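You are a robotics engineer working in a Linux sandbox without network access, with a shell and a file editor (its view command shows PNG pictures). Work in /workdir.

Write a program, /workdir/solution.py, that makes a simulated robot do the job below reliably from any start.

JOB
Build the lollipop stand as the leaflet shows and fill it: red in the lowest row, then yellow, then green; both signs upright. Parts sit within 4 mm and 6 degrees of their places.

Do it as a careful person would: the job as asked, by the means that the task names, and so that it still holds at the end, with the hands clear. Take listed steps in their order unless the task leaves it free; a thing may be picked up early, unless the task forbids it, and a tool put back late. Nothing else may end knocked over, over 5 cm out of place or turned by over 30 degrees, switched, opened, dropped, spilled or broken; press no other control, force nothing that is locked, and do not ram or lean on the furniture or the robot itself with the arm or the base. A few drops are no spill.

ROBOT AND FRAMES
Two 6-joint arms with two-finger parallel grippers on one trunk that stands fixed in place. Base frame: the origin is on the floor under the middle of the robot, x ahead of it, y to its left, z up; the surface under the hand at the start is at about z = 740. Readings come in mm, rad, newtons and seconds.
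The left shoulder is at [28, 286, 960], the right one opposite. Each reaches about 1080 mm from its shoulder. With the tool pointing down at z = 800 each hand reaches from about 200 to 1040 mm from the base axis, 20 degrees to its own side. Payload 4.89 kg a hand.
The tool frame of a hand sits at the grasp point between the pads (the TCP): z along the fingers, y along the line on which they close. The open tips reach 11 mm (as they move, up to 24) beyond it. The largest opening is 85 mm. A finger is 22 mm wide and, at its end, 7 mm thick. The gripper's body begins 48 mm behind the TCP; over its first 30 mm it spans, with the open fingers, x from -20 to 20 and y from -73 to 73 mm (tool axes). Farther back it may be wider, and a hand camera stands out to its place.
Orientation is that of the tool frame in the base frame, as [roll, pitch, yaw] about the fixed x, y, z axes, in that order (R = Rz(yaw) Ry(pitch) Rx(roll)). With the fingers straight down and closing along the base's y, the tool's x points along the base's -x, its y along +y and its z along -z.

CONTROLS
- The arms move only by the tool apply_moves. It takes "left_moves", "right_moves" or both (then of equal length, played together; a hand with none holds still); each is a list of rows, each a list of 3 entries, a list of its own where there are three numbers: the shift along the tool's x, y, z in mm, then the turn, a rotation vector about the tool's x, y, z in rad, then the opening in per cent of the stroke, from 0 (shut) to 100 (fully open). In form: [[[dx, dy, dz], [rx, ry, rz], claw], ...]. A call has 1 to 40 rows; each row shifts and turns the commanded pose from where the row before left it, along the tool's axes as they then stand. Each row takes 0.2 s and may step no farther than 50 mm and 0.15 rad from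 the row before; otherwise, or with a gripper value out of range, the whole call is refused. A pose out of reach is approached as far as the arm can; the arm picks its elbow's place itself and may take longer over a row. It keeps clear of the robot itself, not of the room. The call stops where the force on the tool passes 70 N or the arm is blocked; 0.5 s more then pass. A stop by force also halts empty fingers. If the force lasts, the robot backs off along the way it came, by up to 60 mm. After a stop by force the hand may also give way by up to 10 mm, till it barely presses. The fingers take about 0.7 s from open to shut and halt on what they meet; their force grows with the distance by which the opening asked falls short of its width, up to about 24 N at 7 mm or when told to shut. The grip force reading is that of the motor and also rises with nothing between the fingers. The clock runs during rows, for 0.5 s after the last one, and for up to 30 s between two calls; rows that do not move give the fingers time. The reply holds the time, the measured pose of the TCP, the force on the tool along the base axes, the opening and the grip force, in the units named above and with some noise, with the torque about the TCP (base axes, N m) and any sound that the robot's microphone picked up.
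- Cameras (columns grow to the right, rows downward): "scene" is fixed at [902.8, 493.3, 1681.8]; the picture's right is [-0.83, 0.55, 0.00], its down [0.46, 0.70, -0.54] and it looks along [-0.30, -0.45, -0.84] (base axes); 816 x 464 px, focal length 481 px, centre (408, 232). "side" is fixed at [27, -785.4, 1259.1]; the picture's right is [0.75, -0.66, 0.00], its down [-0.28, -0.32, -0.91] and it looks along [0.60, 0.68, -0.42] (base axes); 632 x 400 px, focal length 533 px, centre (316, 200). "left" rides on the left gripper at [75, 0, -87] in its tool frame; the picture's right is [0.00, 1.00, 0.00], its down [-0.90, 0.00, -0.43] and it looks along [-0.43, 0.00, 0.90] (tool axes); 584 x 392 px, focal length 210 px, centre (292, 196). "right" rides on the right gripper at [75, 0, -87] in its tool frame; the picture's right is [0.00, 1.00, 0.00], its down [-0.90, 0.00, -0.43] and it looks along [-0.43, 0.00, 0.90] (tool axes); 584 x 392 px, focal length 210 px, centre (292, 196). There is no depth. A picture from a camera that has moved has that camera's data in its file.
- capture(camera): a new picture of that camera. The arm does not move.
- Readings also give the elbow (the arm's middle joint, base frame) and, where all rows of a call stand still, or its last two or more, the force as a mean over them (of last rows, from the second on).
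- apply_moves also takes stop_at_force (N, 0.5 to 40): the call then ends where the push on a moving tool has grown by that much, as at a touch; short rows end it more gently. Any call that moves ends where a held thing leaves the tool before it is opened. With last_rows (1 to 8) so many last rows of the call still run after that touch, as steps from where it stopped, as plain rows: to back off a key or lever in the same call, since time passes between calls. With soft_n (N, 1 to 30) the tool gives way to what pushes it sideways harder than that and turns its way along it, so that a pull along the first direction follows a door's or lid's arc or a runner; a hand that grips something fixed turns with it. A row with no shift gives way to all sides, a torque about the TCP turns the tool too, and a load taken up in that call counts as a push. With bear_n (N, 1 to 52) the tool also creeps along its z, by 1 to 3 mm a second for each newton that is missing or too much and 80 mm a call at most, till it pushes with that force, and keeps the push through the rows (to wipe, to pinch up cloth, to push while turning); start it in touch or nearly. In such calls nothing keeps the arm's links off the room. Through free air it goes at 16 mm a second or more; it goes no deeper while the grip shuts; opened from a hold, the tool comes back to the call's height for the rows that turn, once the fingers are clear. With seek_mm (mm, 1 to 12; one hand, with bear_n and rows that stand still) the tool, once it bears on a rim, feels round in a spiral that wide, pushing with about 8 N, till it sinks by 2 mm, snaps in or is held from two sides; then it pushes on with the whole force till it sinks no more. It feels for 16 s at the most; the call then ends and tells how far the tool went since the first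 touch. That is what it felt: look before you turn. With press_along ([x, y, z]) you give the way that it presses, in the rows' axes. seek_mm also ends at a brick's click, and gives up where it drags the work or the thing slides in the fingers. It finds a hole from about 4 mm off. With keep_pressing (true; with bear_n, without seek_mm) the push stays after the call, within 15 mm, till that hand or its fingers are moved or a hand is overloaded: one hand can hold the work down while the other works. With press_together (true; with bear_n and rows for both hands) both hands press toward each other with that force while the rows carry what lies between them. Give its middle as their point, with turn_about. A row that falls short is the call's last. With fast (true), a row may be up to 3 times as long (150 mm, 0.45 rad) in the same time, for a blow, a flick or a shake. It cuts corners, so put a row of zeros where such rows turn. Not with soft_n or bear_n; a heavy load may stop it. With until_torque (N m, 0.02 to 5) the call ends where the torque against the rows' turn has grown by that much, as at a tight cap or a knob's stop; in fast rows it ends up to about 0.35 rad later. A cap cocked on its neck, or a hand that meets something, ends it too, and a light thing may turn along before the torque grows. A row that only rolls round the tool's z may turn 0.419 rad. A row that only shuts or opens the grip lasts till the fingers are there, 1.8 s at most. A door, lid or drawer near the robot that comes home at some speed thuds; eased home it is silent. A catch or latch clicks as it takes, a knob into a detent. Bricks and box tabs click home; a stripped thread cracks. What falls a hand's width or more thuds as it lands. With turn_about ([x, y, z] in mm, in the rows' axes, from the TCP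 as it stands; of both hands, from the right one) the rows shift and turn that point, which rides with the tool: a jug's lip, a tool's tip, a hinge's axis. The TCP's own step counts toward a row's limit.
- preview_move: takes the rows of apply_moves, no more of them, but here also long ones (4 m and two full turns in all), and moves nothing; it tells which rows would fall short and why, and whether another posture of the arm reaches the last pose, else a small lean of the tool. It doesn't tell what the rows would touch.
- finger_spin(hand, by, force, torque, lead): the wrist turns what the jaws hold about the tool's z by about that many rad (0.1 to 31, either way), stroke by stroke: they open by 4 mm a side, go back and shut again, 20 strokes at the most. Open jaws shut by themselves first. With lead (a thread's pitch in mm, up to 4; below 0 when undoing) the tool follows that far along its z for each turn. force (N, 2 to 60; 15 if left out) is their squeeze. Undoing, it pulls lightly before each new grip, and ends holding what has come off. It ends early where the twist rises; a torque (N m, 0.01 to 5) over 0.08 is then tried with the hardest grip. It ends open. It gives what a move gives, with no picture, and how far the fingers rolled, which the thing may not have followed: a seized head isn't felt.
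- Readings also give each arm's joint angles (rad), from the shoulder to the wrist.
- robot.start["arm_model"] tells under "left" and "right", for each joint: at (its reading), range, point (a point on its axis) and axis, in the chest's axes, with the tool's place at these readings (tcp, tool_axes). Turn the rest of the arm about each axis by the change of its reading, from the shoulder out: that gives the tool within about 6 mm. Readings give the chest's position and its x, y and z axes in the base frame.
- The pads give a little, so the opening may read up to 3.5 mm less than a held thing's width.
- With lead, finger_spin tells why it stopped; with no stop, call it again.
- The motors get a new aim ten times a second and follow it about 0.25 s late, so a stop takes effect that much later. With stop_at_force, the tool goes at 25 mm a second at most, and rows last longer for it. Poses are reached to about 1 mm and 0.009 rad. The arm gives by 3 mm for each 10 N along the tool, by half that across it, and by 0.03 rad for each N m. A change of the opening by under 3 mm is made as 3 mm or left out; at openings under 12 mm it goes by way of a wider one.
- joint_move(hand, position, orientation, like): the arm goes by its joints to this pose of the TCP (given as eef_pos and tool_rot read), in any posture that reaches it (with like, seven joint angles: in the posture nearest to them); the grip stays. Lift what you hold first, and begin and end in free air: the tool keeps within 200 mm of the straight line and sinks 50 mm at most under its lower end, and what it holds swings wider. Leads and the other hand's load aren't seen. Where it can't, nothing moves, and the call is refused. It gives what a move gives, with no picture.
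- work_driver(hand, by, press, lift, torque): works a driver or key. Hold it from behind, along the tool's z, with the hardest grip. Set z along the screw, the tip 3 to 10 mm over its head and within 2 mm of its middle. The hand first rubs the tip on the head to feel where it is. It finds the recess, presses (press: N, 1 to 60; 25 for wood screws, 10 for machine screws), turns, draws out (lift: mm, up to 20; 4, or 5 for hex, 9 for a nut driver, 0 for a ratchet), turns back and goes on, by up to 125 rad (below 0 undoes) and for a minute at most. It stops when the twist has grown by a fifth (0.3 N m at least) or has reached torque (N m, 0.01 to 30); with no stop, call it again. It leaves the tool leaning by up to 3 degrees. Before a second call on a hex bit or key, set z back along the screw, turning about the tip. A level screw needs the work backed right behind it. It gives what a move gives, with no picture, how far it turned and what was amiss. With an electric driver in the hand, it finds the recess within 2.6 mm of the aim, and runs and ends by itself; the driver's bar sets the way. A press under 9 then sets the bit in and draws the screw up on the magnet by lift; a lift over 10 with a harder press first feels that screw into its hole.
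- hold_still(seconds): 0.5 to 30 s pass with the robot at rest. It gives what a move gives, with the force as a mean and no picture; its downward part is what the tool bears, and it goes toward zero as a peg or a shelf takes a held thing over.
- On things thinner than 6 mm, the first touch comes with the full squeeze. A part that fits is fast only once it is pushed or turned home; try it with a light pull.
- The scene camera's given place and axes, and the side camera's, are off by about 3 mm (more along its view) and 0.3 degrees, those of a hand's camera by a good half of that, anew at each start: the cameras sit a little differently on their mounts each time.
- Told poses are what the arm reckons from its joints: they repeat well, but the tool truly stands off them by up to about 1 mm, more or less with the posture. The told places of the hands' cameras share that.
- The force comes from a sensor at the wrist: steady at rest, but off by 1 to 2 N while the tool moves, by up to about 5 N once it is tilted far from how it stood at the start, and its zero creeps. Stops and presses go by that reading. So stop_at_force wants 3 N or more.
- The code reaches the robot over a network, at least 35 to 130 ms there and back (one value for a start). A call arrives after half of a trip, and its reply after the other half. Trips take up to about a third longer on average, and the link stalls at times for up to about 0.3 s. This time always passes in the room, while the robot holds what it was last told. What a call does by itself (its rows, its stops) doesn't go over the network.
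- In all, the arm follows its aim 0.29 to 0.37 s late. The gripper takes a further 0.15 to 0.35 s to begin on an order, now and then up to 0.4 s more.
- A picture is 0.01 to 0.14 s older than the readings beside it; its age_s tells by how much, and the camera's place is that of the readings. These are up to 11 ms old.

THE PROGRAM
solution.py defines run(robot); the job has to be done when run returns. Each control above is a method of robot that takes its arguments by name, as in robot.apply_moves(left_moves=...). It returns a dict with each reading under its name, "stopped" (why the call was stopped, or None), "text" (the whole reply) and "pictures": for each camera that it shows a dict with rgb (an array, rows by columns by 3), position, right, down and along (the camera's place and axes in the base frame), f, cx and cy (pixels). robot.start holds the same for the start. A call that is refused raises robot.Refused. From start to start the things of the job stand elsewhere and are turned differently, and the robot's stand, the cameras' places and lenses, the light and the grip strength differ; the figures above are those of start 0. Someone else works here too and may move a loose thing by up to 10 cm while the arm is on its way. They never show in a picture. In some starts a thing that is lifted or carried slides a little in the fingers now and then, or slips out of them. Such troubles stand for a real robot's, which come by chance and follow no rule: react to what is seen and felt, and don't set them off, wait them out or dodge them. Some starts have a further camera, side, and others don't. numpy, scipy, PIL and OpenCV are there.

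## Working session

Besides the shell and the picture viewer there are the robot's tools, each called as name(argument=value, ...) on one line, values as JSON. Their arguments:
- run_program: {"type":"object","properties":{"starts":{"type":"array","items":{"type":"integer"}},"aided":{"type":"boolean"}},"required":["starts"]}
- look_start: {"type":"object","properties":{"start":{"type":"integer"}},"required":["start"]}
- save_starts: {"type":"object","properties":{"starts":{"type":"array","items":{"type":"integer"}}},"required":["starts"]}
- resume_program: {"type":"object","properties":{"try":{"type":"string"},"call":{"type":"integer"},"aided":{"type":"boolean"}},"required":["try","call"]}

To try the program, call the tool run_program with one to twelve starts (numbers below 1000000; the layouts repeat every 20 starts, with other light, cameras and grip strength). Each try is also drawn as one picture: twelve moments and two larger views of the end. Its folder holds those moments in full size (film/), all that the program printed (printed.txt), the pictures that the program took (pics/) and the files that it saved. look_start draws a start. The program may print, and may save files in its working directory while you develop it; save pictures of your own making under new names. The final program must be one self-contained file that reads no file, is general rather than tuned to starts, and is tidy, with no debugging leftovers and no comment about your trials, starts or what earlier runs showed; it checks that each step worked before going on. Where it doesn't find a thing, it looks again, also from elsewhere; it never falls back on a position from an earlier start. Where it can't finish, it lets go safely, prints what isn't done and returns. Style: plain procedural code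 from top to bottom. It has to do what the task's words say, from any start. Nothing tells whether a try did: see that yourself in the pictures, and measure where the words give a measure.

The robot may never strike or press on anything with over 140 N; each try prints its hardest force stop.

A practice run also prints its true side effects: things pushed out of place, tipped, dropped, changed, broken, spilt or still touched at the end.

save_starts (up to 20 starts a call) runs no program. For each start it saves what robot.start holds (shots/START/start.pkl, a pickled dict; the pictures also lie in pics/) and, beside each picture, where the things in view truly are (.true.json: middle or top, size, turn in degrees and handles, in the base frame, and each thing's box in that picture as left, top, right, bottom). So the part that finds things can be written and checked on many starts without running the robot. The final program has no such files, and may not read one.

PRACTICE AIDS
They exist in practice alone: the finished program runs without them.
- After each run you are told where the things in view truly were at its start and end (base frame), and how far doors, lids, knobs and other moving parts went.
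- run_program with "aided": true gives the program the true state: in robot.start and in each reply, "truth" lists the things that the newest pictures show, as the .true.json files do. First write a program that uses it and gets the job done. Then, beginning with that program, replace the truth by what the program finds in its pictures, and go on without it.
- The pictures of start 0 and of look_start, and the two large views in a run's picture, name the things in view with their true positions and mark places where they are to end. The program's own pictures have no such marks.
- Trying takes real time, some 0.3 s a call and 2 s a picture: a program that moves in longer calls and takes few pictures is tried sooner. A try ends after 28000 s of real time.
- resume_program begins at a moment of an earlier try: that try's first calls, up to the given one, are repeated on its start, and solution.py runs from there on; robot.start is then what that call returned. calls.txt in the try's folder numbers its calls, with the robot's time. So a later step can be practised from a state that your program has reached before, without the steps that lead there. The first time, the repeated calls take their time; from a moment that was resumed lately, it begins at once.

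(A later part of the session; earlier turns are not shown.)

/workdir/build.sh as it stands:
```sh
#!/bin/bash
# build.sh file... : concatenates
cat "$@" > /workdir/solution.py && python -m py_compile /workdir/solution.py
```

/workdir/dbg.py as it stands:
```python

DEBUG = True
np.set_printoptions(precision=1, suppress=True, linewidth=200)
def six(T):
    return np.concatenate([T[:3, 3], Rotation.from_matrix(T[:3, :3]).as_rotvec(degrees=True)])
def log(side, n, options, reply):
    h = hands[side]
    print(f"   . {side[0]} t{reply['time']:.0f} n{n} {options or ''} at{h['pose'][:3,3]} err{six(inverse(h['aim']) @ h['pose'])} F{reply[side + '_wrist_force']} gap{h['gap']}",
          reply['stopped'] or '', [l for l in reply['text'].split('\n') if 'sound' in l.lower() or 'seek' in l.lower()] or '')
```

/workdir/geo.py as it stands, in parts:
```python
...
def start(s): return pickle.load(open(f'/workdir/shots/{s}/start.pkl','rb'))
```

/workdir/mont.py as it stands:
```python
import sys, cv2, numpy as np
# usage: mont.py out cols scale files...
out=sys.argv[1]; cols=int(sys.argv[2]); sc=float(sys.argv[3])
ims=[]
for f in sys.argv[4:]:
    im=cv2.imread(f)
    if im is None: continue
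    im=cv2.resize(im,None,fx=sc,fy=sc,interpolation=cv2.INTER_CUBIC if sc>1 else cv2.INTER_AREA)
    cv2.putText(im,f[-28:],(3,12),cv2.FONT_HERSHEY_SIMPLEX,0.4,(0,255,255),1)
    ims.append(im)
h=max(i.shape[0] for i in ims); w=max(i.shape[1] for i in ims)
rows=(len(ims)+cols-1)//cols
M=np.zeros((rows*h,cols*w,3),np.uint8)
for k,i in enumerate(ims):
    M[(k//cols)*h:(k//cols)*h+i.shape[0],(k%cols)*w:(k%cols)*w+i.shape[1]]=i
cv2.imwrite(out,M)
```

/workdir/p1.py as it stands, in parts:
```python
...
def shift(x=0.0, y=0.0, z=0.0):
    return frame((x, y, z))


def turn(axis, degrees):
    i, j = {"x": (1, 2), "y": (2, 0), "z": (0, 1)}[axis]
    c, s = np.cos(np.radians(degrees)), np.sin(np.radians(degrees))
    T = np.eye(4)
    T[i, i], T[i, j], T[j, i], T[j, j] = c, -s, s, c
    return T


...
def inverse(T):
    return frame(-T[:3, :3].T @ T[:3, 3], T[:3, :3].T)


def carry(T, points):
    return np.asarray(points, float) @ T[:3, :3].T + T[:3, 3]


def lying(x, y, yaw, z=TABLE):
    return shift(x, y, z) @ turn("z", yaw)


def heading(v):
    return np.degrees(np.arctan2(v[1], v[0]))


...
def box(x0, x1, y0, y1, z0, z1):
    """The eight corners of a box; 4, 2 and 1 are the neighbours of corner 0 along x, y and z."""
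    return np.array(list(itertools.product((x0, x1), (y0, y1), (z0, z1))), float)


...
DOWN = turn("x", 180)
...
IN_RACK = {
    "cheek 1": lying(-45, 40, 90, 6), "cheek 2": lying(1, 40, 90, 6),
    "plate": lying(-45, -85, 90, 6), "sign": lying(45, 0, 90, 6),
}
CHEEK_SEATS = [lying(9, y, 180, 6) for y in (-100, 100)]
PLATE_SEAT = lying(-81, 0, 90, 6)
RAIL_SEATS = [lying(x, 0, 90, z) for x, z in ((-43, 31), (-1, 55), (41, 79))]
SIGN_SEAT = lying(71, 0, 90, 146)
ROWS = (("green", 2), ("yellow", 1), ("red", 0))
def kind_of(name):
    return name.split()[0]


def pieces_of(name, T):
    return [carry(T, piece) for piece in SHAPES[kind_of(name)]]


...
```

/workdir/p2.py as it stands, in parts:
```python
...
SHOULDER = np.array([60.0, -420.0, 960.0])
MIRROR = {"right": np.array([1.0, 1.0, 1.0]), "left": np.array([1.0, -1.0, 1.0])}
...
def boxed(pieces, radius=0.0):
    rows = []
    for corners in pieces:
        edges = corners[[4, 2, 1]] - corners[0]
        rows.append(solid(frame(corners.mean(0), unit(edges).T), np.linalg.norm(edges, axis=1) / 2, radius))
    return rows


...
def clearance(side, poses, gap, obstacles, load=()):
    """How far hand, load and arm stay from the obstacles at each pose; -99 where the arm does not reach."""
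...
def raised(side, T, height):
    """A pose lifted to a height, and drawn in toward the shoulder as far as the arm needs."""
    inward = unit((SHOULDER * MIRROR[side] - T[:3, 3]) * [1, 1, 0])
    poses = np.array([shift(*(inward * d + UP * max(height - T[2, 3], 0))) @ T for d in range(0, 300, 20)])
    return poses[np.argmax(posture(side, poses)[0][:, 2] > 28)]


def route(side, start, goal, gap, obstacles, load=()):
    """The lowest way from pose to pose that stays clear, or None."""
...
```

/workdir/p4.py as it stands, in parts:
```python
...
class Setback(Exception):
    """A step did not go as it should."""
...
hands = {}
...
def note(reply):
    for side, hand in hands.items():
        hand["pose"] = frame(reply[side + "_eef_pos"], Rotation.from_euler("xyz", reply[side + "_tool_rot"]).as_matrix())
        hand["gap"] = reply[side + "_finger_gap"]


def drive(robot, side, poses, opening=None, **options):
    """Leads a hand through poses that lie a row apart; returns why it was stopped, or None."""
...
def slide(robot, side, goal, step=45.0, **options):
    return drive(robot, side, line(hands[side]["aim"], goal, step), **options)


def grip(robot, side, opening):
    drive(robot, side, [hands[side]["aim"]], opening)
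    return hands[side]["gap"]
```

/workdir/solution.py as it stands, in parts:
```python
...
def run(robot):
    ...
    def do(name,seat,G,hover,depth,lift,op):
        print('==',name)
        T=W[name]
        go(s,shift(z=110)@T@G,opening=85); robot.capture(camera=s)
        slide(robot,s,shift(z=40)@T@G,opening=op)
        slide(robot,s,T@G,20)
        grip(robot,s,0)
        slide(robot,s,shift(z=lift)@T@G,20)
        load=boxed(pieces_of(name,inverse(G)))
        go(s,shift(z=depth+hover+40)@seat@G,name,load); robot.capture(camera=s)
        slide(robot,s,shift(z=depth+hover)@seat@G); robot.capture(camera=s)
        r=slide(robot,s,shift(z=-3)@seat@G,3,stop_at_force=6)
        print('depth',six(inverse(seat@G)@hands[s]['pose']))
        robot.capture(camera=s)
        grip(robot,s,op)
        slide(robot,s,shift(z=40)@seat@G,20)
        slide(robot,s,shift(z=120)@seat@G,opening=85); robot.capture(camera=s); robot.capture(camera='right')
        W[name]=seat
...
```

View /workdir/v/a.png

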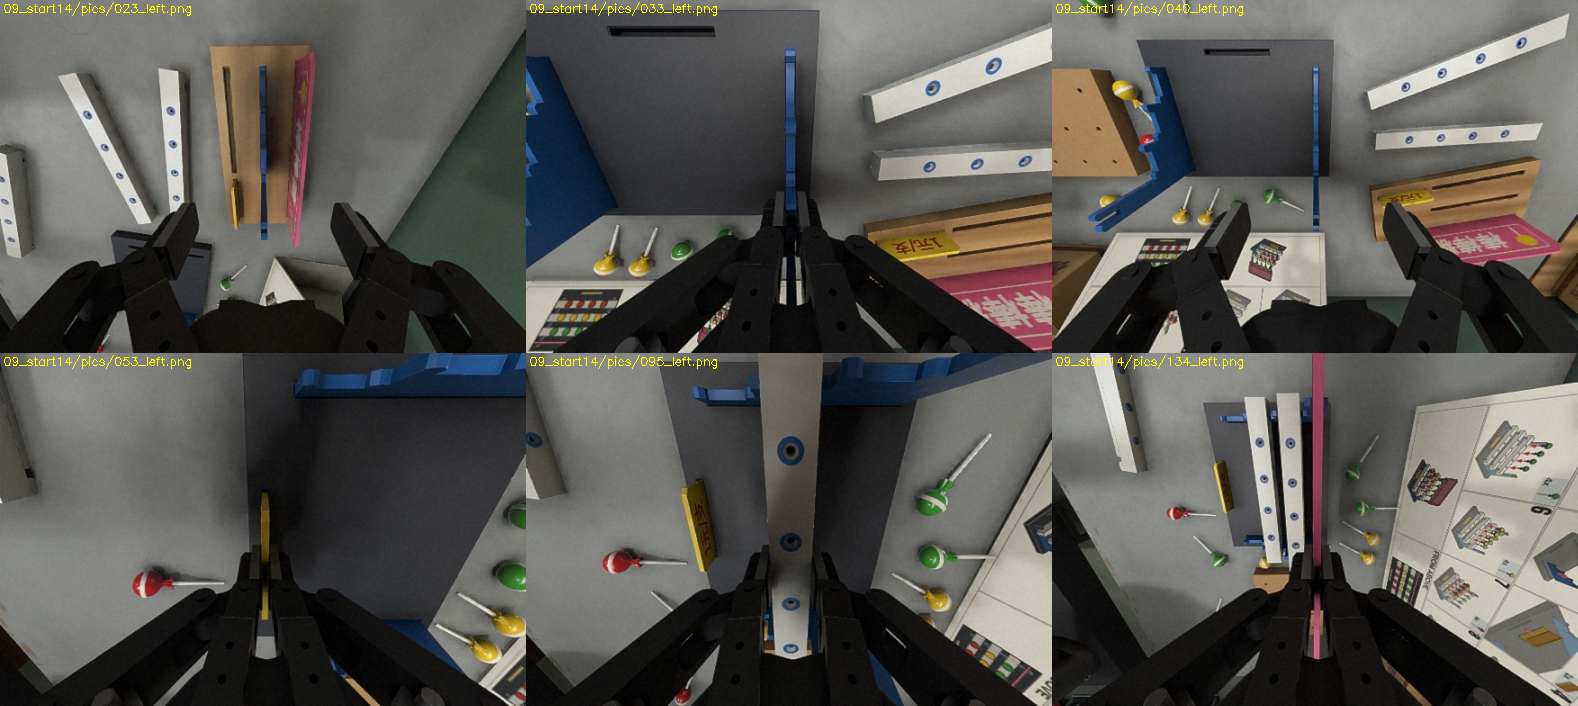

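```bash
cd /workdir
cat > exp.py <<'EOF'

def run(robot):
    for side in ("left","right"): hands[side]={"opening":85.0}
    note(robot.start)
    for h in hands.values(): h["aim"]=h["pose"]
    s='left'
    slide(robot,s,shift(671,-15,1020)@turn('z',heading(hands[s]['aim'][:,0]))@DOWN,opening=20)
    slide(robot,s,shift(671,-15,966)@turn('z',heading(hands[s]['aim'][:,0]))@DOWN)
    grip(robot,s,0)
    slide(robot,s,shift(z=30)@hands[s]['aim'],10)
    slide(robot,'right',shift(570,-260,930)@turn('z',-120)@turn('y',60)@DOWN); robot.capture(camera='right')
    slide(robot,'right',shift(610,-230,930)@turn('z',-120)@turn('y',60)@DOWN); robot.capture(camera='right')
    slide(robot,s,shift(-60,0,60)@hands[s]['aim'])
    slide(robot,s,shift(0,-40,0)@hands[s]['aim']@turn('z',60));robot.capture(camera='right')
    slide(robot,s,hands[s]['aim']@turn('z',-150));robot.capture(camera='right')
EOF
./build.sh p1.py p2.py p3.py p4.py dbg.py exp.py; tail -3 runs/009_start14/calls.txt
```

```text
118 157.8 s apply_moves
119 157.9 s capture
120 158.0 s capture
```

resume_program(try="runs/009_start14", call=118)

```text
start 14: the program ran to its end; ended at 178 s after 13 calls; force stops 0; side effects: stand sign is still touched; picture: runs/010_start14/film.png
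truly, at the start (base frame, mm): stand base middle [600.0, -15.0, 749.0], turned -90.0 degrees; stepped cheek middle [746.0, 366.0, 826.0], turned -78.0 degrees; stepped cheek middle [701.0, 356.0, 826.0], turned -78.0 degrees; price plate middle [728.0, 234.0, 767.0], turned -78.0 degrees; pink sign middle [798.0, 336.0, 793.0], turned -78.0 degrees; white rail middle [345.0, 135.0, 752.0], turned -102.0 degrees; strawberry lollipop middle [664.0, -161.0, 748.0], turned -66.0 degrees; strawberry lollipop middle [436.0, -70.0, 748.0], turned -99.0 degrees; strawberry lollipop middle [423.0, -330.0, 748.0], turned -23.0 degrees; strawberry lollipop middle [720.0, -455.0, 748.0], turned 180.0 degrees; white rail middle [535.0, 268.0, 752.0], turned -70.0 degrees; lemon lollipop middle [761.0, -110.0, 748.0], turned 58.0 degrees; lemon lollipop middle [758.0, -157.0, 748.0], turned 61.0 degrees; lemon lollipop middle [590.0, -168.0, 748.0], turned -70.0 degrees; lemon lollipop middle [762.0, -311.0, 748.0], turned -145.0 degrees; white rail middle [625.0, 292.0, 752.0], turned -86.0 degrees
truly, at the end (base frame, mm): stand base middle [600.0, -15.0, 749.0], turned -90.0 degrees; stepped cheek middle [609.0, 85.0, 826.0], turned 0.0 degrees; stepped cheek middle [609.0, -115.0, 826.0], turned 0.0 degrees; price plate middle [519.0, -15.0, 767.0], turned -90.0 degrees; pink sign middle [610.0, -56.0, 1013.0], turned 0.0 degrees; white rail middle [382.0, 127.0, 752.0], turned -100.0 degrees; strawberry lollipop middle [664.0, -161.0, 748.0], turned -66.0 degrees; strawberry lollipop middle [436.0, -70.0, 748.0], turned -99.0 degrees; strawberry lollipop middle [423.0, -330.0, 748.0], turned -23.0 degrees; strawberry lollipop middle [720.0, -455.0, 748.0], turned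 180.0 degrees; white rail middle [599.0, -15.0, 807.0], turned 90.0 degrees; lemon lollipop middle [761.0, -110.0, 748.0], turned 58.0 degrees; lemon lollipop middle [758.0, -157.0, 748.0], turned 61.0 degrees; lemon lollipop middle [590.0, -168.0, 748.0], turned -70.0 degrees; lemon lollipop middle [762.0, -311.0, 748.0], turned -145.0 degrees; white rail middle [641.0, -16.0, 831.0], turned 90.0 degrees
   . l t160 n2  at[ 671.1  -15.3 1019.7] err[-0.3  0.1  0.3 -0.3  0.1  0. ] F[1.0, 0.2, 0.4] gap19.6  
   . l t161 n2  at[671.5 -15.6 965.5] err[-0.6  0.5  0.5 -0.3  0.2  0. ] F[0.7, 0.2, 0.3] gap19.6  
   . l t162 n1  at[671.3 -15.6 965.5] err[-0.6  0.3  0.5 -0.2  0.1 -0.1] F[-0.2, 0.0, 0.7] gap4.0  
   . l t164 n4  at[670.9 -15.4 995.3] err[-0.4 -0.1  0.7 -0.3  0.1  0. ] F[0.8, 0.1, -1.1] gap4.0  
   . r t168 n21  at[ 569.4 -259.5  930.7] err[-0.7  0.8 -0.2 -0.   0.  -0.2] F[2.6, -0.5, 0.6] gap85.2  
   . r t170 n2  at[ 609.6 -229.1  929.9] err[-0.2  0.8  0.6 -0.1 -0.  -0.1] F[2.0, -0.7, 0.5] gap85.2  
   . l t171 n2  at[ 610.7  -15.1 1055. ] err[-0.1 -0.3  1.  -0.2  0.2  0. ] F[0.8, -0.1, -0.7] gap4.0  
   . l t173 n8  at[ 611.2  -55.2 1054.7] err[ 0.1  0.3  1.3 -0.   0.2 -0. ] F[0.6, 0.7, -0.4] gap4.0  
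   . l t178 n19  at[ 610.8  -55.5 1055. ] err[ 0.2 -0.5  1.  -0.2 -0.3 -0. ] F[1.3, 0.1, -0.8] gap4.0
```

```bash
cd /workdir && python mont.py v/a.png 2 1.3 $(ls runs/010_start14/pics/*right.png | tail -4)
```

```text
(no output)
```

View /workdir/v/a.png

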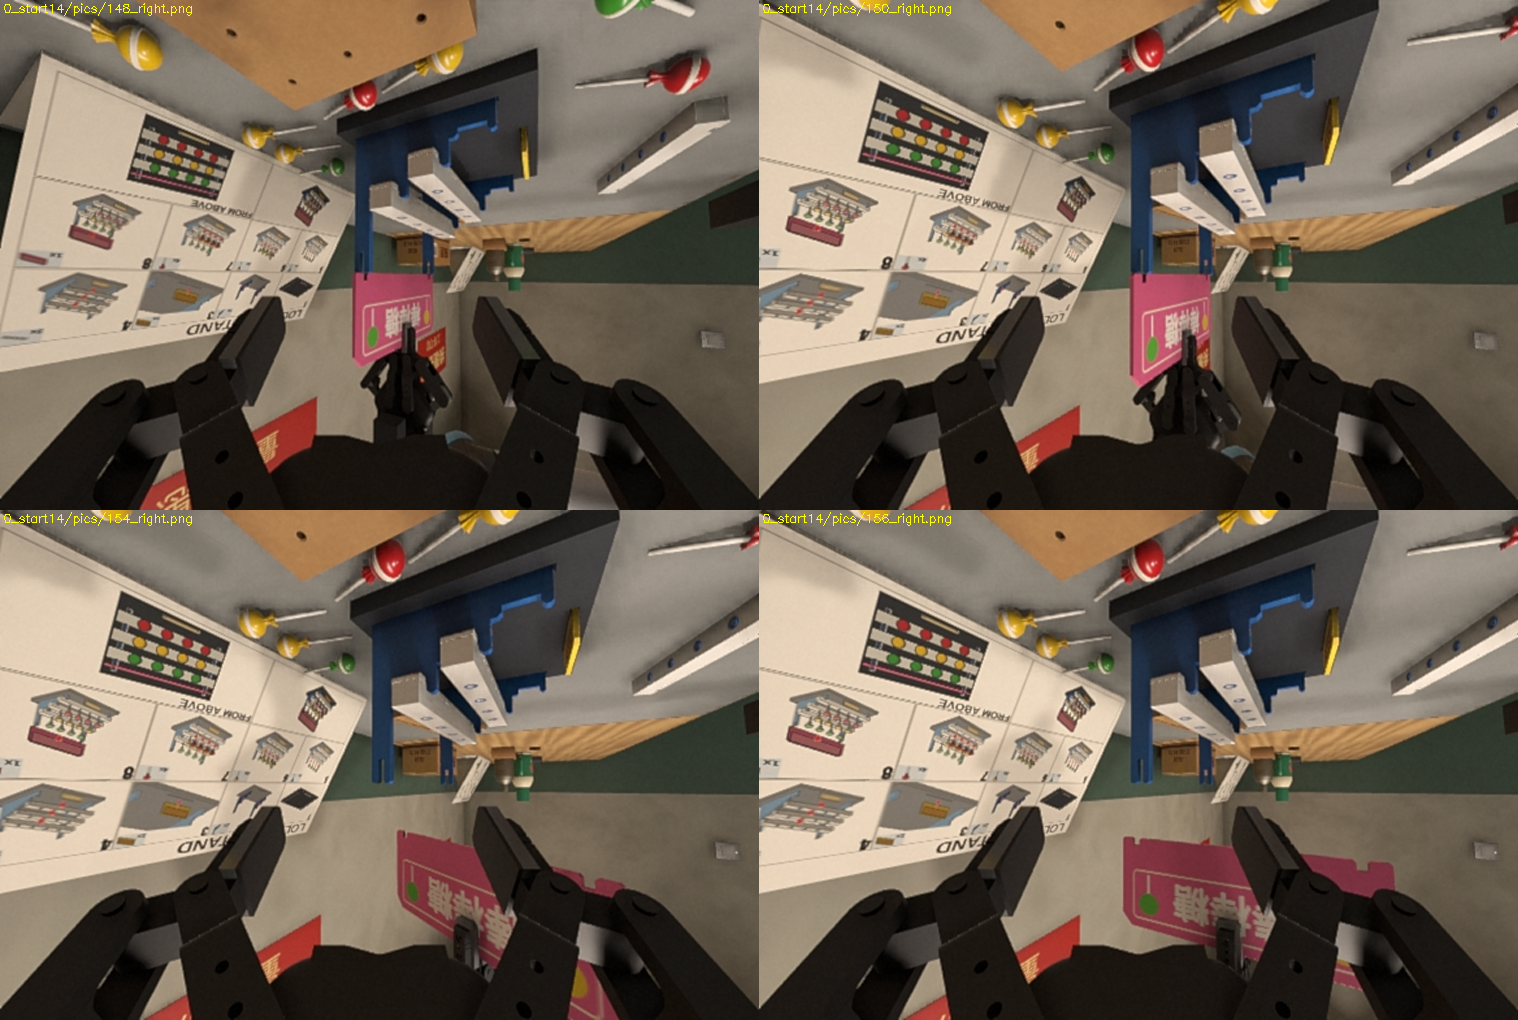

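```bash
cd /workdir
python - <<'EOF'
s=open('/workdir/p1.py').read()
s=s.replace("SIGN_SEAT = lying(71, 0, 90, 146)","SIGN_SEAT = lying(71, 0, 90, 136)")
open('/workdir/p1.py','w').write(s)
EOF
cat > exp.py <<'EOF'

import json, os
def run(robot):
    global DEBUG
    for side in ("left","right"): hands[side]={"opening":85.0}
    note(robot.start)
    for h in hands.values(): h["aim"]=h["pose"]
    tr=robot.start['truth']
    tr=tr['things'] if isinstance(tr,dict) else tr
    def by(tr,n): return [t for t in tr if t['name']==n]
    b=by(tr,'stand base')[0]
    B=lying(*b['centre'][:2],b['yaw']+90)
    sg=by(tr,'pink sign')[0]
    K=lying(*sg['centre'][:2],sg['yaw']+90)@shift(-45)
    W={n:K@T for n,T in IN_RACK.items()}
    for i,t in enumerate(by(tr,'white rail')): W[f'rail {i}']=lying(*t['centre'][:2],t['yaw'])
    meta=[]; events=[]
    def snap(side,tag,**k):
        r=robot.capture(camera=side); t=r['truth']; t=t['things'] if isinstance(t,dict) else t
        meta.append(dict(side=side,tag=tag,pose=hands[side]['pose'].tolist(),gap=hands[side]['gap'],truth=[{a:x[a] for a in('name','centre','yaw','tilt')} for x in t],**{a:np.asarray(v).tolist() for a,v in k.items()}))
        json.dump(meta,open('meta.json','w'))
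        return t
    def obs(skip=None):
        return boxed([box(0,1200,-800,800,700,740)])+sum([boxed(pieces_of(n,T)) for n,T in W.items() if n!=skip],[])+boxed(pieces_of('base',B))+boxed(pieces_of('rack',K))
    def go(side,goal,skip=None,load=(),opening=None):
        w=route(side,hands[side]['aim'],goal,opening or hands[side]['gap'],obs(skip),load)
        if w is None: raise Setback('no route')
        r=drive(robot,side,w,opening)
        if r: raise Setback(r)
    for s,m in (('left',1),('right',-1)):
        go(s,shift(400,m*600,1100)@turn('z',180)@DOWN)
    for s,m in (('right',-1),('left',1)):
        for a in (-125,-45,45,125):
            az=heading(B[:3,3]-SHOULDER*MIRROR[s])+180+a
            go(s,raised(s,lying(B[0,3],B[1,3],az,930)@shift(-40)@DOWN,930)); snap(s,'cal')
        if s=='right': go(s,shift(400,m*600,1100)@turn('z',180)@DOWN)
    s='left'
    names={'cheek':'stepped cheek','plate':'price plate','rail':'white rail','sign':'pink sign'}
    mid={'cheek':80,'plate':21,'rail':12.5,'sign':47.5}
    def inhand(name,G,t,tag):
        E=hands[s]['pose']@inverse(G)@shift(z=mid[kind_of(name)])
        c=by(t,names[kind_of(name)])
        if not c: return
        x=min(c,key=lambda x:np.linalg.norm(x['centre']-E[:3,3]))
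        d=carry(inverse(E),x['centre'])
        events.append(f"{name} {tag}{np.round(d).astype(int)}t{x['tilt']}")
    def do(name,seats,points,hover,depth,op):
        print('==',name)
        T=W[name]; best=None
        for tilt in (0,15,-15,30,-30):
          for p,flip in points:
            for seat in seats:
                G=shift(*p)@turn('z',flip)@turn('y',tilt)@DOWN@shift(z=-14)
                c=clearance(s,[shift(z=z)@X@G for X in (T,seat) for z in (0,30,70,110)],op,obs(name)).min()
                if c>2 and best is None: best=(G,seat,tilt)
        if best is None: events.append(name+' noplan'); return
        G,seat,tilt=best
        try:
            go(s,shift(z=110)@T@G,opening=85); snap(s,'pre '+name,T=T,G=G)
            slide(robot,s,shift(z=40)@T@G,opening=op)
            if slide(robot,s,T@G,8,stop_at_force=8): raise Setback('hit on approach')
            if grip(robot,s,0)<2: raise Setback('empty')
            inhand(name,G,snap(s,'held '+name,T=T,G=G),'A')
            r=slide(robot,s,shift(z=30)@T@G,20)
            if r: raise Setback(r)
            load=boxed(pieces_of(name,inverse(G)))
            go(s,shift(z=depth+hover+20)@seat@G,name,load)
            slide(robot,s,shift(z=depth+hover)@seat@G); inhand(name,G,snap(s,'hover '+name,T=seat,G=G),'B')
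            r=slide(robot,s,shift(z=-3)@seat@G,3,stop_at_force=6)
            events.append(f"z{(hands[s]['pose']@inverse(G))[2,3]-seat[2,3]:.0f}")
            grip(robot,s,op)
            slide(robot,s,shift(z=40)@seat@G,20)
            slide(robot,s,shift(z=110)@seat@G,opening=85); snap(s,'post '+name,T=seat,G=G)
            W[name]=seat
        except Setback as e:
            events.append(f'{name} !! {str(e)[:60]} at {hands[s]["pose"][:3,3]}')
            grip(robot,s,40)
            slide(robot,s,raised(s,hands[s]['aim'],1000),opening=85); snap(s,'fail '+name); W.pop(name)
    do('cheek 1',[B@CHEEK_SEATS[0]],[((-22,0,74),0),((-22,0,74),180)],5,12,20)
    do('cheek 2',[B@CHEEK_SEATS[1]],[((-22,0,74),0),((-22,0,74),180)],5,12,20)
    do('plate',[B@PLATE_SEAT,B@PLATE_SEAT@turn('z',180)],[((0,0,30),0),((0,0,30),180)],5,12,20)
    for i in range(3):
        if f'rail {i}' in W: do(f'rail {i}',[B@RAIL_SEATS[i],B@RAIL_SEATS[i]@turn('z',180)],[((0,0,15),0),((0,0,15),180)],5,12,40)
    do('sign',[B@SIGN_SEAT,B@SIGN_SEAT@turn('z',180)],[((30,0,76),0),((-30,0,76),180)],5,30,20)
    go(s,shift(400,600,1100)@turn('z',180)@DOWN)
    print('\n'*30+' | '.join(events))
EOF
python - <<'EOF'
s=open('/workdir/dbg.py').read()
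s=s.replace("    print(f\"   . ","    LOG(f\"   . ").replace("DEBUG = True","DEBUG = True\ndef LOG(*a):\n    with open('log.txt','a') as f: print(*a,file=f)")
open('/workdir/dbg.py','w').write(s)
s=open('/workdir/exp.py').read()
s=s.replace("print('==',name)","LOG('==',name)").replace("'\\n'*30+","")
open('/workdir/exp.py','w').write(s)
EOF
./build.sh p1.py p2.py p3.py p4.py dbg.py exp.py
```

```text
(no output)
```

run_program(starts=[0,1,2,3,5,6,7,14], aided=true)

```text
start 0: the program crashed; ended at 181 s after 117 calls; force stops 0; side effects: none; picture: runs/011_start0/film.png
truly, at the start (base frame, mm): stand base middle [503.0, -7.0, 749.0], turned -92.0 degrees; stepped cheek middle [766.0, 316.0, 826.0], turned -107.0 degrees; stepped cheek middle [722.0, 329.0, 826.0], turned -107.0 degrees; price plate middle [686.0, 209.0, 767.0], turned -107.0 degrees; pink sign middle [797.0, 265.0, 793.0], turned -107.0 degrees; white rail middle [546.0, 263.0, 752.0], turned -92.0 degrees; strawberry lollipop middle [819.0, -335.0, 748.0], turned -89.0 degrees; strawberry lollipop middle [664.0, 8.0, 748.0], turned 20.0 degrees; strawberry lollipop middle [753.0, -193.0, 748.0], turned 80.0 degrees; strawberry lollipop middle [659.0, -101.0, 748.0], turned 90.0 degrees; white rail middle [618.0, 306.0, 752.0], turned -90.0 degrees; lemon lollipop middle [781.0, -445.0, 748.0], turned 177.0 degrees; lemon lollipop middle [736.0, 56.0, 748.0], turned 77.0 degrees; lemon lollipop middle [805.0, -265.0, 748.0], turned 162.0 degrees; lemon lollipop middle [636.0, -449.0, 748.0], turned -30.0 degrees; white rail middle [421.0, 286.0, 752.0], turned 125.0 degrees
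truly, at the end (base frame, mm): stand base middle [503.0, -7.0, 749.0], turned -92.0 degrees; stepped cheek middle [515.0, 93.0, 826.0], turned -2.0 degrees; stepped cheek middle [510.0, -107.0, 832.0], turned -2.0 degrees; price plate middle [421.0, -5.0, 767.0], turned -92.0 degrees; pink sign middle [574.0, -3.0, 935.0], turned -92.0 degrees; white rail middle [522.0, 318.0, 752.0], turned -89.0 degrees; strawberry lollipop middle [819.0, -335.0, 748.0], turned -89.0 degrees; strawberry lollipop middle [664.0, 8.0, 748.0], turned 20.0 degrees; strawberry lollipop middle [753.0, -193.0, 748.0], turned 80.0 degrees; strawberry lollipop middle [659.0, -101.0, 748.0], turned 90.0 degrees; white rail middle [502.0, -6.0, 811.0], turned 88.0 degrees; lemon lollipop middle [781.0, -445.0, 748.0], turned 177.0 degrees; lemon lollipop middle [736.0, 56.0, 748.0], turned 77.0 degrees; lemon lollipop middle [805.0, -265.0, 748.0], turned 162.0 degrees; lemon lollipop middle [636.0, -449.0, 748.0], turned -30.0 degrees; white rail middle [545.0, -8.0, 833.0], turned 89.0 degrees
Traceback (most recent call last):
  File "solution.py", line 685, in run
    go(s,shift(400,600,1100)@turn('z',180)@DOWN)
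    ~~^^^^^^^^^^^^^^^^^^^^^^^^^^^^^^^^^^^^^^^^^^
  File "solution.py", line 629, in go
    if r: raise Setback(r)
          ^^^^^^^^^^^^^^^^
<run_path>.Setback: fell short

start 1: the program ran to its end; ended at 207 s after 125 calls; force stops 0; side effects: none; picture: runs/011_start1/film.png
truly, at the start (base frame, mm): stand base middle [600.0, 35.0, 749.0], turned -90.0 degrees; stepped cheek middle [820.0, 385.0, 826.0], turned -89.0 degrees; stepped cheek middle [774.0, 385.0, 826.0], turned -89.0 degrees; price plate middle [776.0, 260.0, 767.0], turned -89.0 degrees; pink sign middle [865.0, 346.0, 793.0], turned -89.0 degrees; white rail middle [448.0, 305.0, 752.0], turned -78.0 degrees; strawberry lollipop middle [608.0, -450.0, 748.0], turned 117.0 degrees; strawberry lollipop middle [441.0, 80.0, 748.0], turned 144.0 degrees; strawberry lollipop middle [359.0, -102.0, 748.0], turned 80.0 degrees; strawberry lollipop middle [744.0, -307.0, 748.0], turned 120.0 degrees; white rail middle [558.0, 311.0, 752.0], turned -81.0 degrees; lemon lollipop middle [465.0, -165.0, 748.0], turned -176.0 degrees; lemon lollipop middle [372.0, -238.0, 748.0], turned 106.0 degrees; lemon lollipop middle [720.0, -188.0, 748.0], turned 175.0 degrees; lemon lollipop middle [645.0, -129.0, 748.0], turned 89.0 degrees; white rail middle [663.0, 310.0, 752.0], turned -67.0 degrees
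truly, at the end (base frame, mm): stand base middle [600.0, 35.0, 749.0], turned -90.0 degrees; stepped cheek middle [609.0, 135.0, 826.0], turned 0.0 degrees; stepped cheek middle [608.0, -65.0, 826.0], turned 0.0 degrees; price plate middle [519.0, 35.0, 767.0], turned -90.0 degrees; pink sign middle [670.0, 35.0, 923.0], turned -90.0 degrees; white rail middle [556.0, 36.0, 783.0], turned 90.0 degrees; strawberry lollipop middle [608.0, -450.0, 748.0], turned 117.0 degrees; strawberry lollipop middle [441.0, 80.0, 748.0], turned 144.0 degrees; strawberry lollipop middle [359.0, -102.0, 748.0], turned 80.0 degrees; strawberry lollipop middle [744.0, -307.0, 748.0], turned 120.0 degrees; white rail middle [598.0, 35.0, 807.0], turned 90.0 degrees; lemon lollipop middle [465.0, -165.0, 748.0], turned -176.0 degrees; lemon lollipop middle [372.0, -238.0, 748.0], turned 106.0 degrees; lemon lollipop middle [720.0, -188.0, 748.0], turned 175.0 degrees; lemon lollipop middle [645.0, -129.0, 748.0], turned 89.0 degrees; white rail middle [641.0, 35.0, 831.0], turned 90.0 degrees
cheek 1 A[ 0 -1  0]t0 | cheek 1 B[1 1 0]t0 | z8 | cheek 2 A[ 1  0 -1]t1 | cheek 2 B[ 2  0 -1]t0 | z13 | plate A[0 0 0]t0 | plate B[ 0  0 -1]t0 | z0 | rail 0 A[ 1  0 -1]t0 | rail 0 B[ 0  0 -1]t0 | z1 | rail 1 A[2 0 0]t0 | rail 1 B[0 1 0]t0 | z0 | rail 2 A[ 0 -1 -1]t0 | rail 2 B[-1  1 -2]t1 | z2 | sign A[ 0  0 -2]t1 | sign B[ 0  0 -2]t0 | z2

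start 2: the program ran to its end; ended at 180 s after 117 calls; force stops 0; side effects: none; picture: runs/011_start2/film.png
truly, at the start (base frame, mm): stand base middle [707.0, 101.0, 749.0], turned -87.0 degrees; stepped cheek middle [871.0, 426.0, 826.0], turned -91.0 degrees; stepped cheek middle [825.0, 427.0, 826.0], turned -91.0 degrees; price plate middle [824.0, 302.0, 767.0], turned -91.0 degrees; pink sign middle [915.0, 385.0, 793.0], turned -91.0 degrees; white rail middle [639.0, 395.0, 752.0], turned 86.0 degrees; strawberry lollipop middle [869.0, -273.0, 748.0], turned -37.0 degrees; strawberry lollipop middle [755.0, -69.0, 748.0], turned -74.0 degrees; strawberry lollipop middle [603.0, -378.0, 748.0], turned -144.0 degrees; strawberry lollipop middle [869.0, -198.0, 748.0], turned 128.0 degrees; white rail middle [753.0, 367.0, 752.0], turned 97.0 degrees; lemon lollipop middle [484.0, 52.0, 748.0], turned -15.0 degrees; lemon lollipop middle [862.0, 47.0, 748.0], turned 72.0 degrees; lemon lollipop middle [715.0, -404.0, 748.0], turned 112.0 degrees; lemon lollipop middle [730.0, -298.0, 764.0], turned -75.0 degrees; white rail middle [459.0, 419.0, 752.0], turned 59.0 degrees
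truly, at the end (base frame, mm): stand base middle [707.0, 101.0, 749.0], turned -87.0 degrees; stepped cheek middle [712.0, 201.0, 826.0], turned 3.0 degrees; stepped cheek middle [721.0, 1.0, 826.0], turned 3.0 degrees; price plate middle [626.0, 96.0, 767.0], turned -87.0 degrees; pink sign middle [778.0, 105.0, 923.0], turned -87.0 degrees; white rail middle [665.0, 98.0, 783.0], turned 93.0 degrees; strawberry lollipop middle [869.0, -273.0, 748.0], turned -37.0 degrees; strawberry lollipop middle [755.0, -69.0, 748.0], turned -74.0 degrees; strawberry lollipop middle [603.0, -378.0, 748.0], turned -144.0 degrees; strawberry lollipop middle [869.0, -198.0, 748.0], turned 128.0 degrees; white rail middle [707.0, 100.0, 807.0], turned 93.0 degrees; lemon lollipop middle [484.0, 52.0, 748.0], turned -15.0 degrees; lemon lollipop middle [862.0, 47.0, 748.0], turned 72.0 degrees; lemon lollipop middle [715.0, -404.0, 748.0], turned 112.0 degrees; lemon lollipop middle [730.0, -298.0, 764.0], turned -75.0 degrees; white rail middle [456.0, 482.0, 752.0], turned 59.0 degrees
cheek 1 A[ 0  0 -2]t1 | cheek 1 B[-1  0 -2]t1 | z10 | cheek 2 A[-1  0 -2]t0 | cheek 2 B[-2 -1 -1]t0 | z10 | plate A[-1  1 -1]t0 | plate B[-1  0 -1]t0 | z12 | rail 0 A[-1  0  1]t0 | rail 0 B[-2  0  0]t0 | z-0 | rail 1 A[0 0 2]t0 | rail 1 B[0 0 1]t0 | z-1 | rail 2 !! hit on approach at [458.6 418.9 787.2] | sign A[ 0  0 -2]t0 | sign B[ 1 -1 -2]t0 | z2

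start 3: the program ran to its end; ended at 222 s after 126 calls; force stops 0; side effects: none; picture: runs/011_start3/film.png
truly, at the start (base frame, mm): stand base middle [474.0, 105.0, 749.0], turned -167.0 degrees; stepped cheek middle [782.0, 434.0, 826.0], turned -110.0 degrees; stepped cheek middle [739.0, 450.0, 826.0], turned -110.0 degrees; price plate middle [696.0, 332.0, 767.0], turned -110.0 degrees; pink sign middle [810.0, 382.0, 793.0], turned -110.0 degrees; white rail middle [450.0, 415.0, 752.0], turned -75.0 degrees; strawberry lollipop middle [581.0, -373.0, 748.0], turned 105.0 degrees; strawberry lollipop middle [712.0, 66.0, 748.0], turned -150.0 degrees; strawberry lollipop middle [482.0, -161.0, 748.0], turned -126.0 degrees; strawberry lollipop middle [762.0, -215.0, 748.0], turned -129.0 degrees; white rail middle [539.0, 395.0, 752.0], turned -85.0 degrees; lemon lollipop middle [490.0, -342.0, 748.0], turned -87.0 degrees; lemon lollipop middle [768.0, 189.0, 748.0], turned -64.0 degrees; lemon lollipop middle [541.0, -63.0, 748.0], turned -98.0 degrees; lemon lollipop middle [727.0, -41.0, 748.0], turned 101.0 degrees; white rail middle [602.0, 425.0, 752.0], turned -95.0 degrees
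truly, at the end (base frame, mm): stand base middle [474.0, 105.0, 749.0], turned -167.0 degrees; stepped cheek middle [574.0, 119.0, 826.0], turned -77.0 degrees; stepped cheek middle [379.0, 74.0, 826.0], turned -77.0 degrees; price plate middle [458.0, 184.0, 771.0], turned -167.0 degrees; pink sign middle [490.0, 36.0, 923.0], turned -167.0 degrees; white rail middle [465.0, 147.0, 783.0], turned 13.0 degrees; strawberry lollipop middle [581.0, -373.0, 748.0], turned 105.0 degrees; strawberry lollipop middle [712.0, 66.0, 748.0], turned -150.0 degrees; strawberry lollipop middle [482.0, -161.0, 748.0], turned -126.0 degrees; strawberry lollipop middle [762.0, -215.0, 748.0], turned -129.0 degrees; white rail middle [475.0, 106.0, 807.0], turned 13.0 degrees; lemon lollipop middle [490.0, -342.0, 748.0], turned -87.0 degrees; lemon lollipop middle [768.0, 189.0, 748.0], turned -64.0 degrees; lemon lollipop middle [541.0, -63.0, 748.0], turned -98.0 degrees; lemon lollipop middle [727.0, -41.0, 748.0], turned 101.0 degrees; white rail middle [483.0, 65.0, 831.0], turned 13.0 degrees
cheek 1 A[0 0 0]t0 | cheek 1 B[-1  0  0]t0 | z10 | cheek 2 A[-1  0  0]t1 | cheek 2 B[-2  0  0]t0 | z0 | plate A[0 0 0]t0 | plate B[-1  0  0]t0 | z11 | rail 0 A[0 0 2]t0 | rail 0 B[1 0 0]t0 | z-1 | rail 1 A[0 0 0]t0 | rail 1 B[ 0  0 -1]t0 | z1 | rail 2 A[-1  1  1]t0 | rail 2 B[0 0 1]t0 | z-1 | sign A[0 0 1]t0 | sign B[-1  0  2]t0 | z-2

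start 5: the program crashed; ended at 173 s after 107 calls; force stops 0; side effects: none; picture: runs/011_start5/film.png
truly, at the start (base frame, mm): stand base middle [600.0, -15.0, 749.0], turned -90.0 degrees; stepped cheek middle [751.0, 349.0, 826.0], turned -100.0 degrees; stepped cheek middle [706.0, 357.0, 826.0], turned -100.0 degrees; price plate middle [685.0, 234.0, 767.0], turned -100.0 degrees; pink sign middle [788.0, 302.0, 793.0], turned -100.0 degrees; white rail middle [388.0, 129.0, 752.0], turned 65.0 degrees; strawberry lollipop middle [417.0, -46.0, 748.0], turned 89.0 degrees; strawberry lollipop middle [763.0, -248.0, 748.0], turned 78.0 degrees; strawberry lollipop middle [748.0, -285.0, 748.0], turned 26.0 degrees; strawberry lollipop middle [488.0, -196.0, 748.0], turned 6.0 degrees; white rail middle [534.0, 244.0, 752.0], turned -88.0 degrees; lemon lollipop middle [397.0, -125.0, 748.0], turned 76.0 degrees; lemon lollipop middle [757.0, -49.0, 748.0], turned 26.0 degrees; lemon lollipop middle [775.0, -164.0, 748.0], turned 7.0 degrees; lemon lollipop middle [395.0, -198.0, 748.0], turned -54.0 degrees; white rail middle [599.0, 268.0, 752.0], turned -90.0 degrees
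truly, at the end (base frame, mm): stand base middle [600.0, -15.0, 749.0], turned -90.0 degrees; stepped cheek middle [752.0, 348.0, 826.0], turned -100.0 degrees; stepped cheek middle [714.0, 355.0, 826.0], turned -100.0 degrees; price plate middle [685.0, 234.0, 767.0], turned -100.0 degrees; pink sign middle [638.0, -13.0, 785.0], turned -88.0 degrees; white rail middle [557.0, -15.0, 770.0], turned 90.0 degrees; strawberry lollipop middle [417.0, -46.0, 748.0], turned 89.0 degrees; strawberry lollipop middle [763.0, -248.0, 748.0], turned 78.0 degrees; strawberry lollipop middle [748.0, -285.0, 748.0], turned 26.0 degrees; strawberry lollipop middle [488.0, -196.0, 748.0], turned 6.0 degrees; white rail middle [600.0, -16.0, 770.0], turned 89.0 degrees; lemon lollipop middle [397.0, -125.0, 748.0], turned 76.0 degrees; lemon lollipop middle [757.0, -49.0, 748.0], turned 26.0 degrees; lemon lollipop middle [775.0, -164.0, 748.0], turned 7.0 degrees; lemon lollipop middle [395.0, -198.0, 748.0], turned -54.0 degrees; white rail middle [641.0, -17.0, 770.0], turned 91.0 degrees
Traceback (most recent call last):
  File "solution.py", line 685, in run
    go(s,shift(400,600,1100)@turn('z',180)@DOWN)
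    ~~^^^^^^^^^^^^^^^^^^^^^^^^^^^^^^^^^^^^^^^^^^
  File "solution.py", line 629, in go
    if r: raise Setback(r)
          ^^^^^^^^^^^^^^^^
<run_path>.Setback: fell short

start 6: the program ran to its end; ended at 151 s after 88 calls; force stops 0; side effects: none; picture: runs/011_start6/film.png
truly, at the start (base frame, mm): stand base middle [650.0, -115.0, 749.0], turned -90.0 degrees; stepped cheek middle [875.0, 226.0, 826.0], turned -117.0 degrees; stepped cheek middle [834.0, 247.0, 826.0], turned -117.0 degrees; price plate middle [777.0, 136.0, 767.0], turned -117.0 degrees; pink sign middle [896.0, 170.0, 793.0], turned -117.0 degrees; white rail middle [408.0, 222.0, 752.0], turned -56.0 degrees; strawberry lollipop middle [764.0, -299.0, 748.0], turned 13.0 degrees; strawberry lollipop middle [443.0, -264.0, 748.0], turned -41.0 degrees; strawberry lollipop middle [789.0, -439.0, 748.0], turned 116.0 degrees; strawberry lollipop middle [685.0, -609.0, 748.0], turned -103.0 degrees; white rail middle [526.0, 148.0, 752.0], turned -85.0 degrees; lemon lollipop middle [434.0, -386.0, 748.0], turned 45.0 degrees; lemon lollipop middle [805.0, -13.0, 748.0], turned 85.0 degrees; lemon lollipop middle [630.0, -273.0, 748.0], turned 83.0 degrees; lemon lollipop middle [461.0, -170.0, 748.0], turned -137.0 degrees; white rail middle [665.0, 172.0, 752.0], turned -102.0 degrees
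truly, at the end (base frame, mm): stand base middle [650.0, -115.0, 749.0], turned -90.0 degrees; stepped cheek middle [659.0, -16.0, 826.0], turned 0.0 degrees; stepped cheek middle [602.0, 129.0, 757.0], turned -35.0 degrees; price plate middle [711.0, 74.0, 767.0], turned -111.0 degrees; pink sign middle [826.0, 122.0, 793.0], turned -111.0 degrees; white rail middle [606.0, -116.0, 778.0], turned 90.0 degrees; strawberry lollipop middle [764.0, -299.0, 748.0], turned 13.0 degrees; strawberry lollipop middle [443.0, -264.0, 748.0], turned -41.0 degrees; strawberry lollipop middle [789.0, -439.0, 748.0], turned 116.0 degrees; strawberry lollipop middle [685.0, -609.0, 748.0], turned -103.0 degrees; white rail middle [526.0, 148.0, 752.0], turned -85.0 degrees; lemon lollipop middle [434.0, -386.0, 748.0], turned 45.0 degrees; lemon lollipop middle [805.0, -13.0, 748.0], turned 86.0 degrees; lemon lollipop middle [630.0, -273.0, 748.0], turned 83.0 degrees; lemon lollipop middle [461.0, -170.0, 748.0], turned -137.0 degrees; white rail middle [665.0, 172.0, 752.0], turned -102.0 degrees
cheek 1 A[ 0 -1  0]t0 | cheek 1 !! stopped in row 1 (left hand): the held thing left the tool;  at [824.4 227.3 867.8] | cheek 2 A[1 0 0]t0 | cheek 2 B[0 0 0]t0 | z-0 | plate !! empty at [777.4 135.3 792.5] | rail 0 A[ 0  1 -1]t0 | rail 0 B[ 0 -1 -1]t0 | z-1 | rail 1 !! fell short at [527.4 149.7 874.6] | rail 2 !! hit on approach at [665.1 172.  793.2] | sign !! empty at [909.5 196.6 835.5]

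start 7: the program ran to its end; ended at 180 s after 110 calls; force stops 0; side effects: none; picture: runs/011_start7/film.png
truly, at the start (base frame, mm): stand base middle [483.0, -86.0, 749.0], turned 155.0 degrees; stepped cheek middle [814.0, 255.0, 826.0], turned -98.0 degrees; stepped cheek middle [768.0, 262.0, 826.0], turned -98.0 degrees; price plate middle [750.0, 138.0, 767.0], turned -98.0 degrees; pink sign middle [851.0, 210.0, 793.0], turned -98.0 degrees; white rail middle [428.0, 194.0, 752.0], turned 109.0 degrees; strawberry lollipop middle [737.0, -86.0, 748.0], turned 155.0 degrees; strawberry lollipop middle [557.0, -492.0, 748.0], turned 154.0 degrees; strawberry lollipop middle [631.0, -541.0, 748.0], turned 78.0 degrees; strawberry lollipop middle [652.0, -489.0, 748.0], turned 101.0 degrees; white rail middle [569.0, 239.0, 752.0], turned -84.0 degrees; lemon lollipop middle [758.0, -313.0, 748.0], turned 155.0 degrees; lemon lollipop middle [799.0, -99.0, 748.0], turned -86.0 degrees; lemon lollipop middle [559.0, -355.0, 748.0], turned 173.0 degrees; lemon lollipop middle [429.0, -367.0, 748.0], turned -139.0 degrees; white rail middle [678.0, 271.0, 752.0], turned -87.0 degrees
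truly, at the end (base frame, mm): stand base middle [483.0, -86.0, 749.0], turned 155.0 degrees; stepped cheek middle [567.0, -135.0, 826.0], turned -115.0 degrees; stepped cheek middle [384.0, -55.0, 831.0], turned -115.0 degrees; price plate middle [516.0, -12.0, 767.0], turned -25.0 degrees; pink sign middle [443.0, -143.0, 902.0], turned 153.0 degrees; white rail middle [434.0, 195.0, 752.0], turned 108.0 degrees; strawberry lollipop middle [737.0, -86.0, 748.0], turned 155.0 degrees; strawberry lollipop middle [557.0, -492.0, 748.0], turned 154.0 degrees; strawberry lollipop middle [631.0, -541.0, 748.0], turned 78.0 degrees; strawberry lollipop middle [652.0, -489.0, 748.0], turned 101.0 degrees; white rail middle [481.0, -86.0, 811.0], turned -24.0 degrees; lemon lollipop middle [758.0, -313.0, 748.0], turned 155.0 degrees; lemon lollipop middle [799.0, -99.0, 748.0], turned -86.0 degrees; lemon lollipop middle [559.0, -355.0, 748.0], turned 173.0 degrees; lemon lollipop middle [429.0, -367.0, 748.0], turned -139.0 degrees; white rail middle [678.0, 271.0, 752.0], turned -87.0 degrees
cheek 1 A[1 1 1]t0 | cheek 1 B[1 0 0]t0 | z9 | cheek 2 A[1 1 0]t1 | cheek 2 B[ 1  0 -1]t0 | z0 | plate A[0 1 1]t0 | plate B[1 0 1]t0 | z8 | rail 0 A[ 0  0 -1]t0 | rail 0 !! stopped in row 2 (left hand): the held thing left the tool;  at [427.9 194.  799.2] | rail 1 A[ 0 -1  1]t0 | rail 1 B[0 0 1]t0 | z10 | rail 2 !! fell short at [682.3 269.4 883. ] | sign A[-1  0  0]t0 | sign B[-1  0  0]t0 | z-1

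start 14: the program ran to its end; ended at 211 s after 125 calls; force stops 0; side effects: none; picture: runs/011_start14/film.png
truly, at the start (base frame, mm): stand base middle [600.0, -15.0, 749.0], turned -90.0 degrees; stepped cheek middle [746.0, 366.0, 826.0], turned -78.0 degrees; stepped cheek middle [701.0, 356.0, 826.0], turned -78.0 degrees; price plate middle [728.0, 234.0, 767.0], turned -78.0 degrees; pink sign middle [798.0, 336.0, 793.0], turned -78.0 degrees; white rail middle [345.0, 135.0, 752.0], turned -102.0 degrees; strawberry lollipop middle [664.0, -161.0, 748.0], turned -66.0 degrees; strawberry lollipop middle [436.0, -70.0, 748.0], turned -99.0 degrees; strawberry lollipop middle [423.0, -330.0, 748.0], turned -23.0 degrees; strawberry lollipop middle [720.0, -455.0, 748.0], turned 180.0 degrees; white rail middle [535.0, 268.0, 752.0], turned -70.0 degrees; lemon lollipop middle [761.0, -110.0, 748.0], turned 58.0 degrees; lemon lollipop middle [758.0, -157.0, 748.0], turned 61.0 degrees; lemon lollipop middle [590.0, -168.0, 748.0], turned -70.0 degrees; lemon lollipop middle [762.0, -311.0, 748.0], turned -145.0 degrees; white rail middle [625.0, 292.0, 752.0], turned -86.0 degrees
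truly, at the end (base frame, mm): stand base middle [600.0, -15.0, 749.0], turned -90.0 degrees; stepped cheek middle [609.0, 85.0, 826.0], turned 0.0 degrees; stepped cheek middle [609.0, -115.0, 826.0], turned 0.0 degrees; price plate middle [519.0, -15.0, 767.0], turned -90.0 degrees; pink sign middle [671.0, -14.0, 923.0], turned -90.0 degrees; white rail middle [557.0, -14.0, 783.0], turned 90.0 degrees; strawberry lollipop middle [664.0, -161.0, 748.0], turned -66.0 degrees; strawberry lollipop middle [436.0, -70.0, 748.0], turned -99.0 degrees; strawberry lollipop middle [423.0, -330.0, 748.0], turned -23.0 degrees; strawberry lollipop middle [720.0, -455.0, 748.0], turned 180.0 degrees; white rail middle [598.0, -15.0, 807.0], turned 90.0 degrees; lemon lollipop middle [761.0, -110.0, 748.0], turned 58.0 degrees; lemon lollipop middle [758.0, -157.0, 748.0], turned 61.0 degrees; lemon lollipop middle [590.0, -168.0, 748.0], turned -70.0 degrees; lemon lollipop middle [762.0, -311.0, 748.0], turned -145.0 degrees; white rail middle [641.0, -15.0, 831.0], turned 90.0 degrees
cheek 1 A[ 1  0 -1]t1 | cheek 1 B[ 0  0 -1]t0 | z1 | cheek 2 A[ 0  0 -1]t0 | cheek 2 B[ 1  0 -1]t0 | z1 | plate A[-1  0  0]t0 | plate B[-1  0  0]t0 | z9 | rail 0 A[0 0 3]t0 | rail 0 B[0 0 3]t1 | z-2 | rail 1 A[-1  0  4]t0 | rail 1 B[-1  0  2]t0 | z-2 | rail 2 A[ 0 -1  1]t0 | rail 2 B[-1  0  0]t0 | z-1 | sign A[2 0 1]t0 | sign B[1 0 0]t0 | z-0
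```

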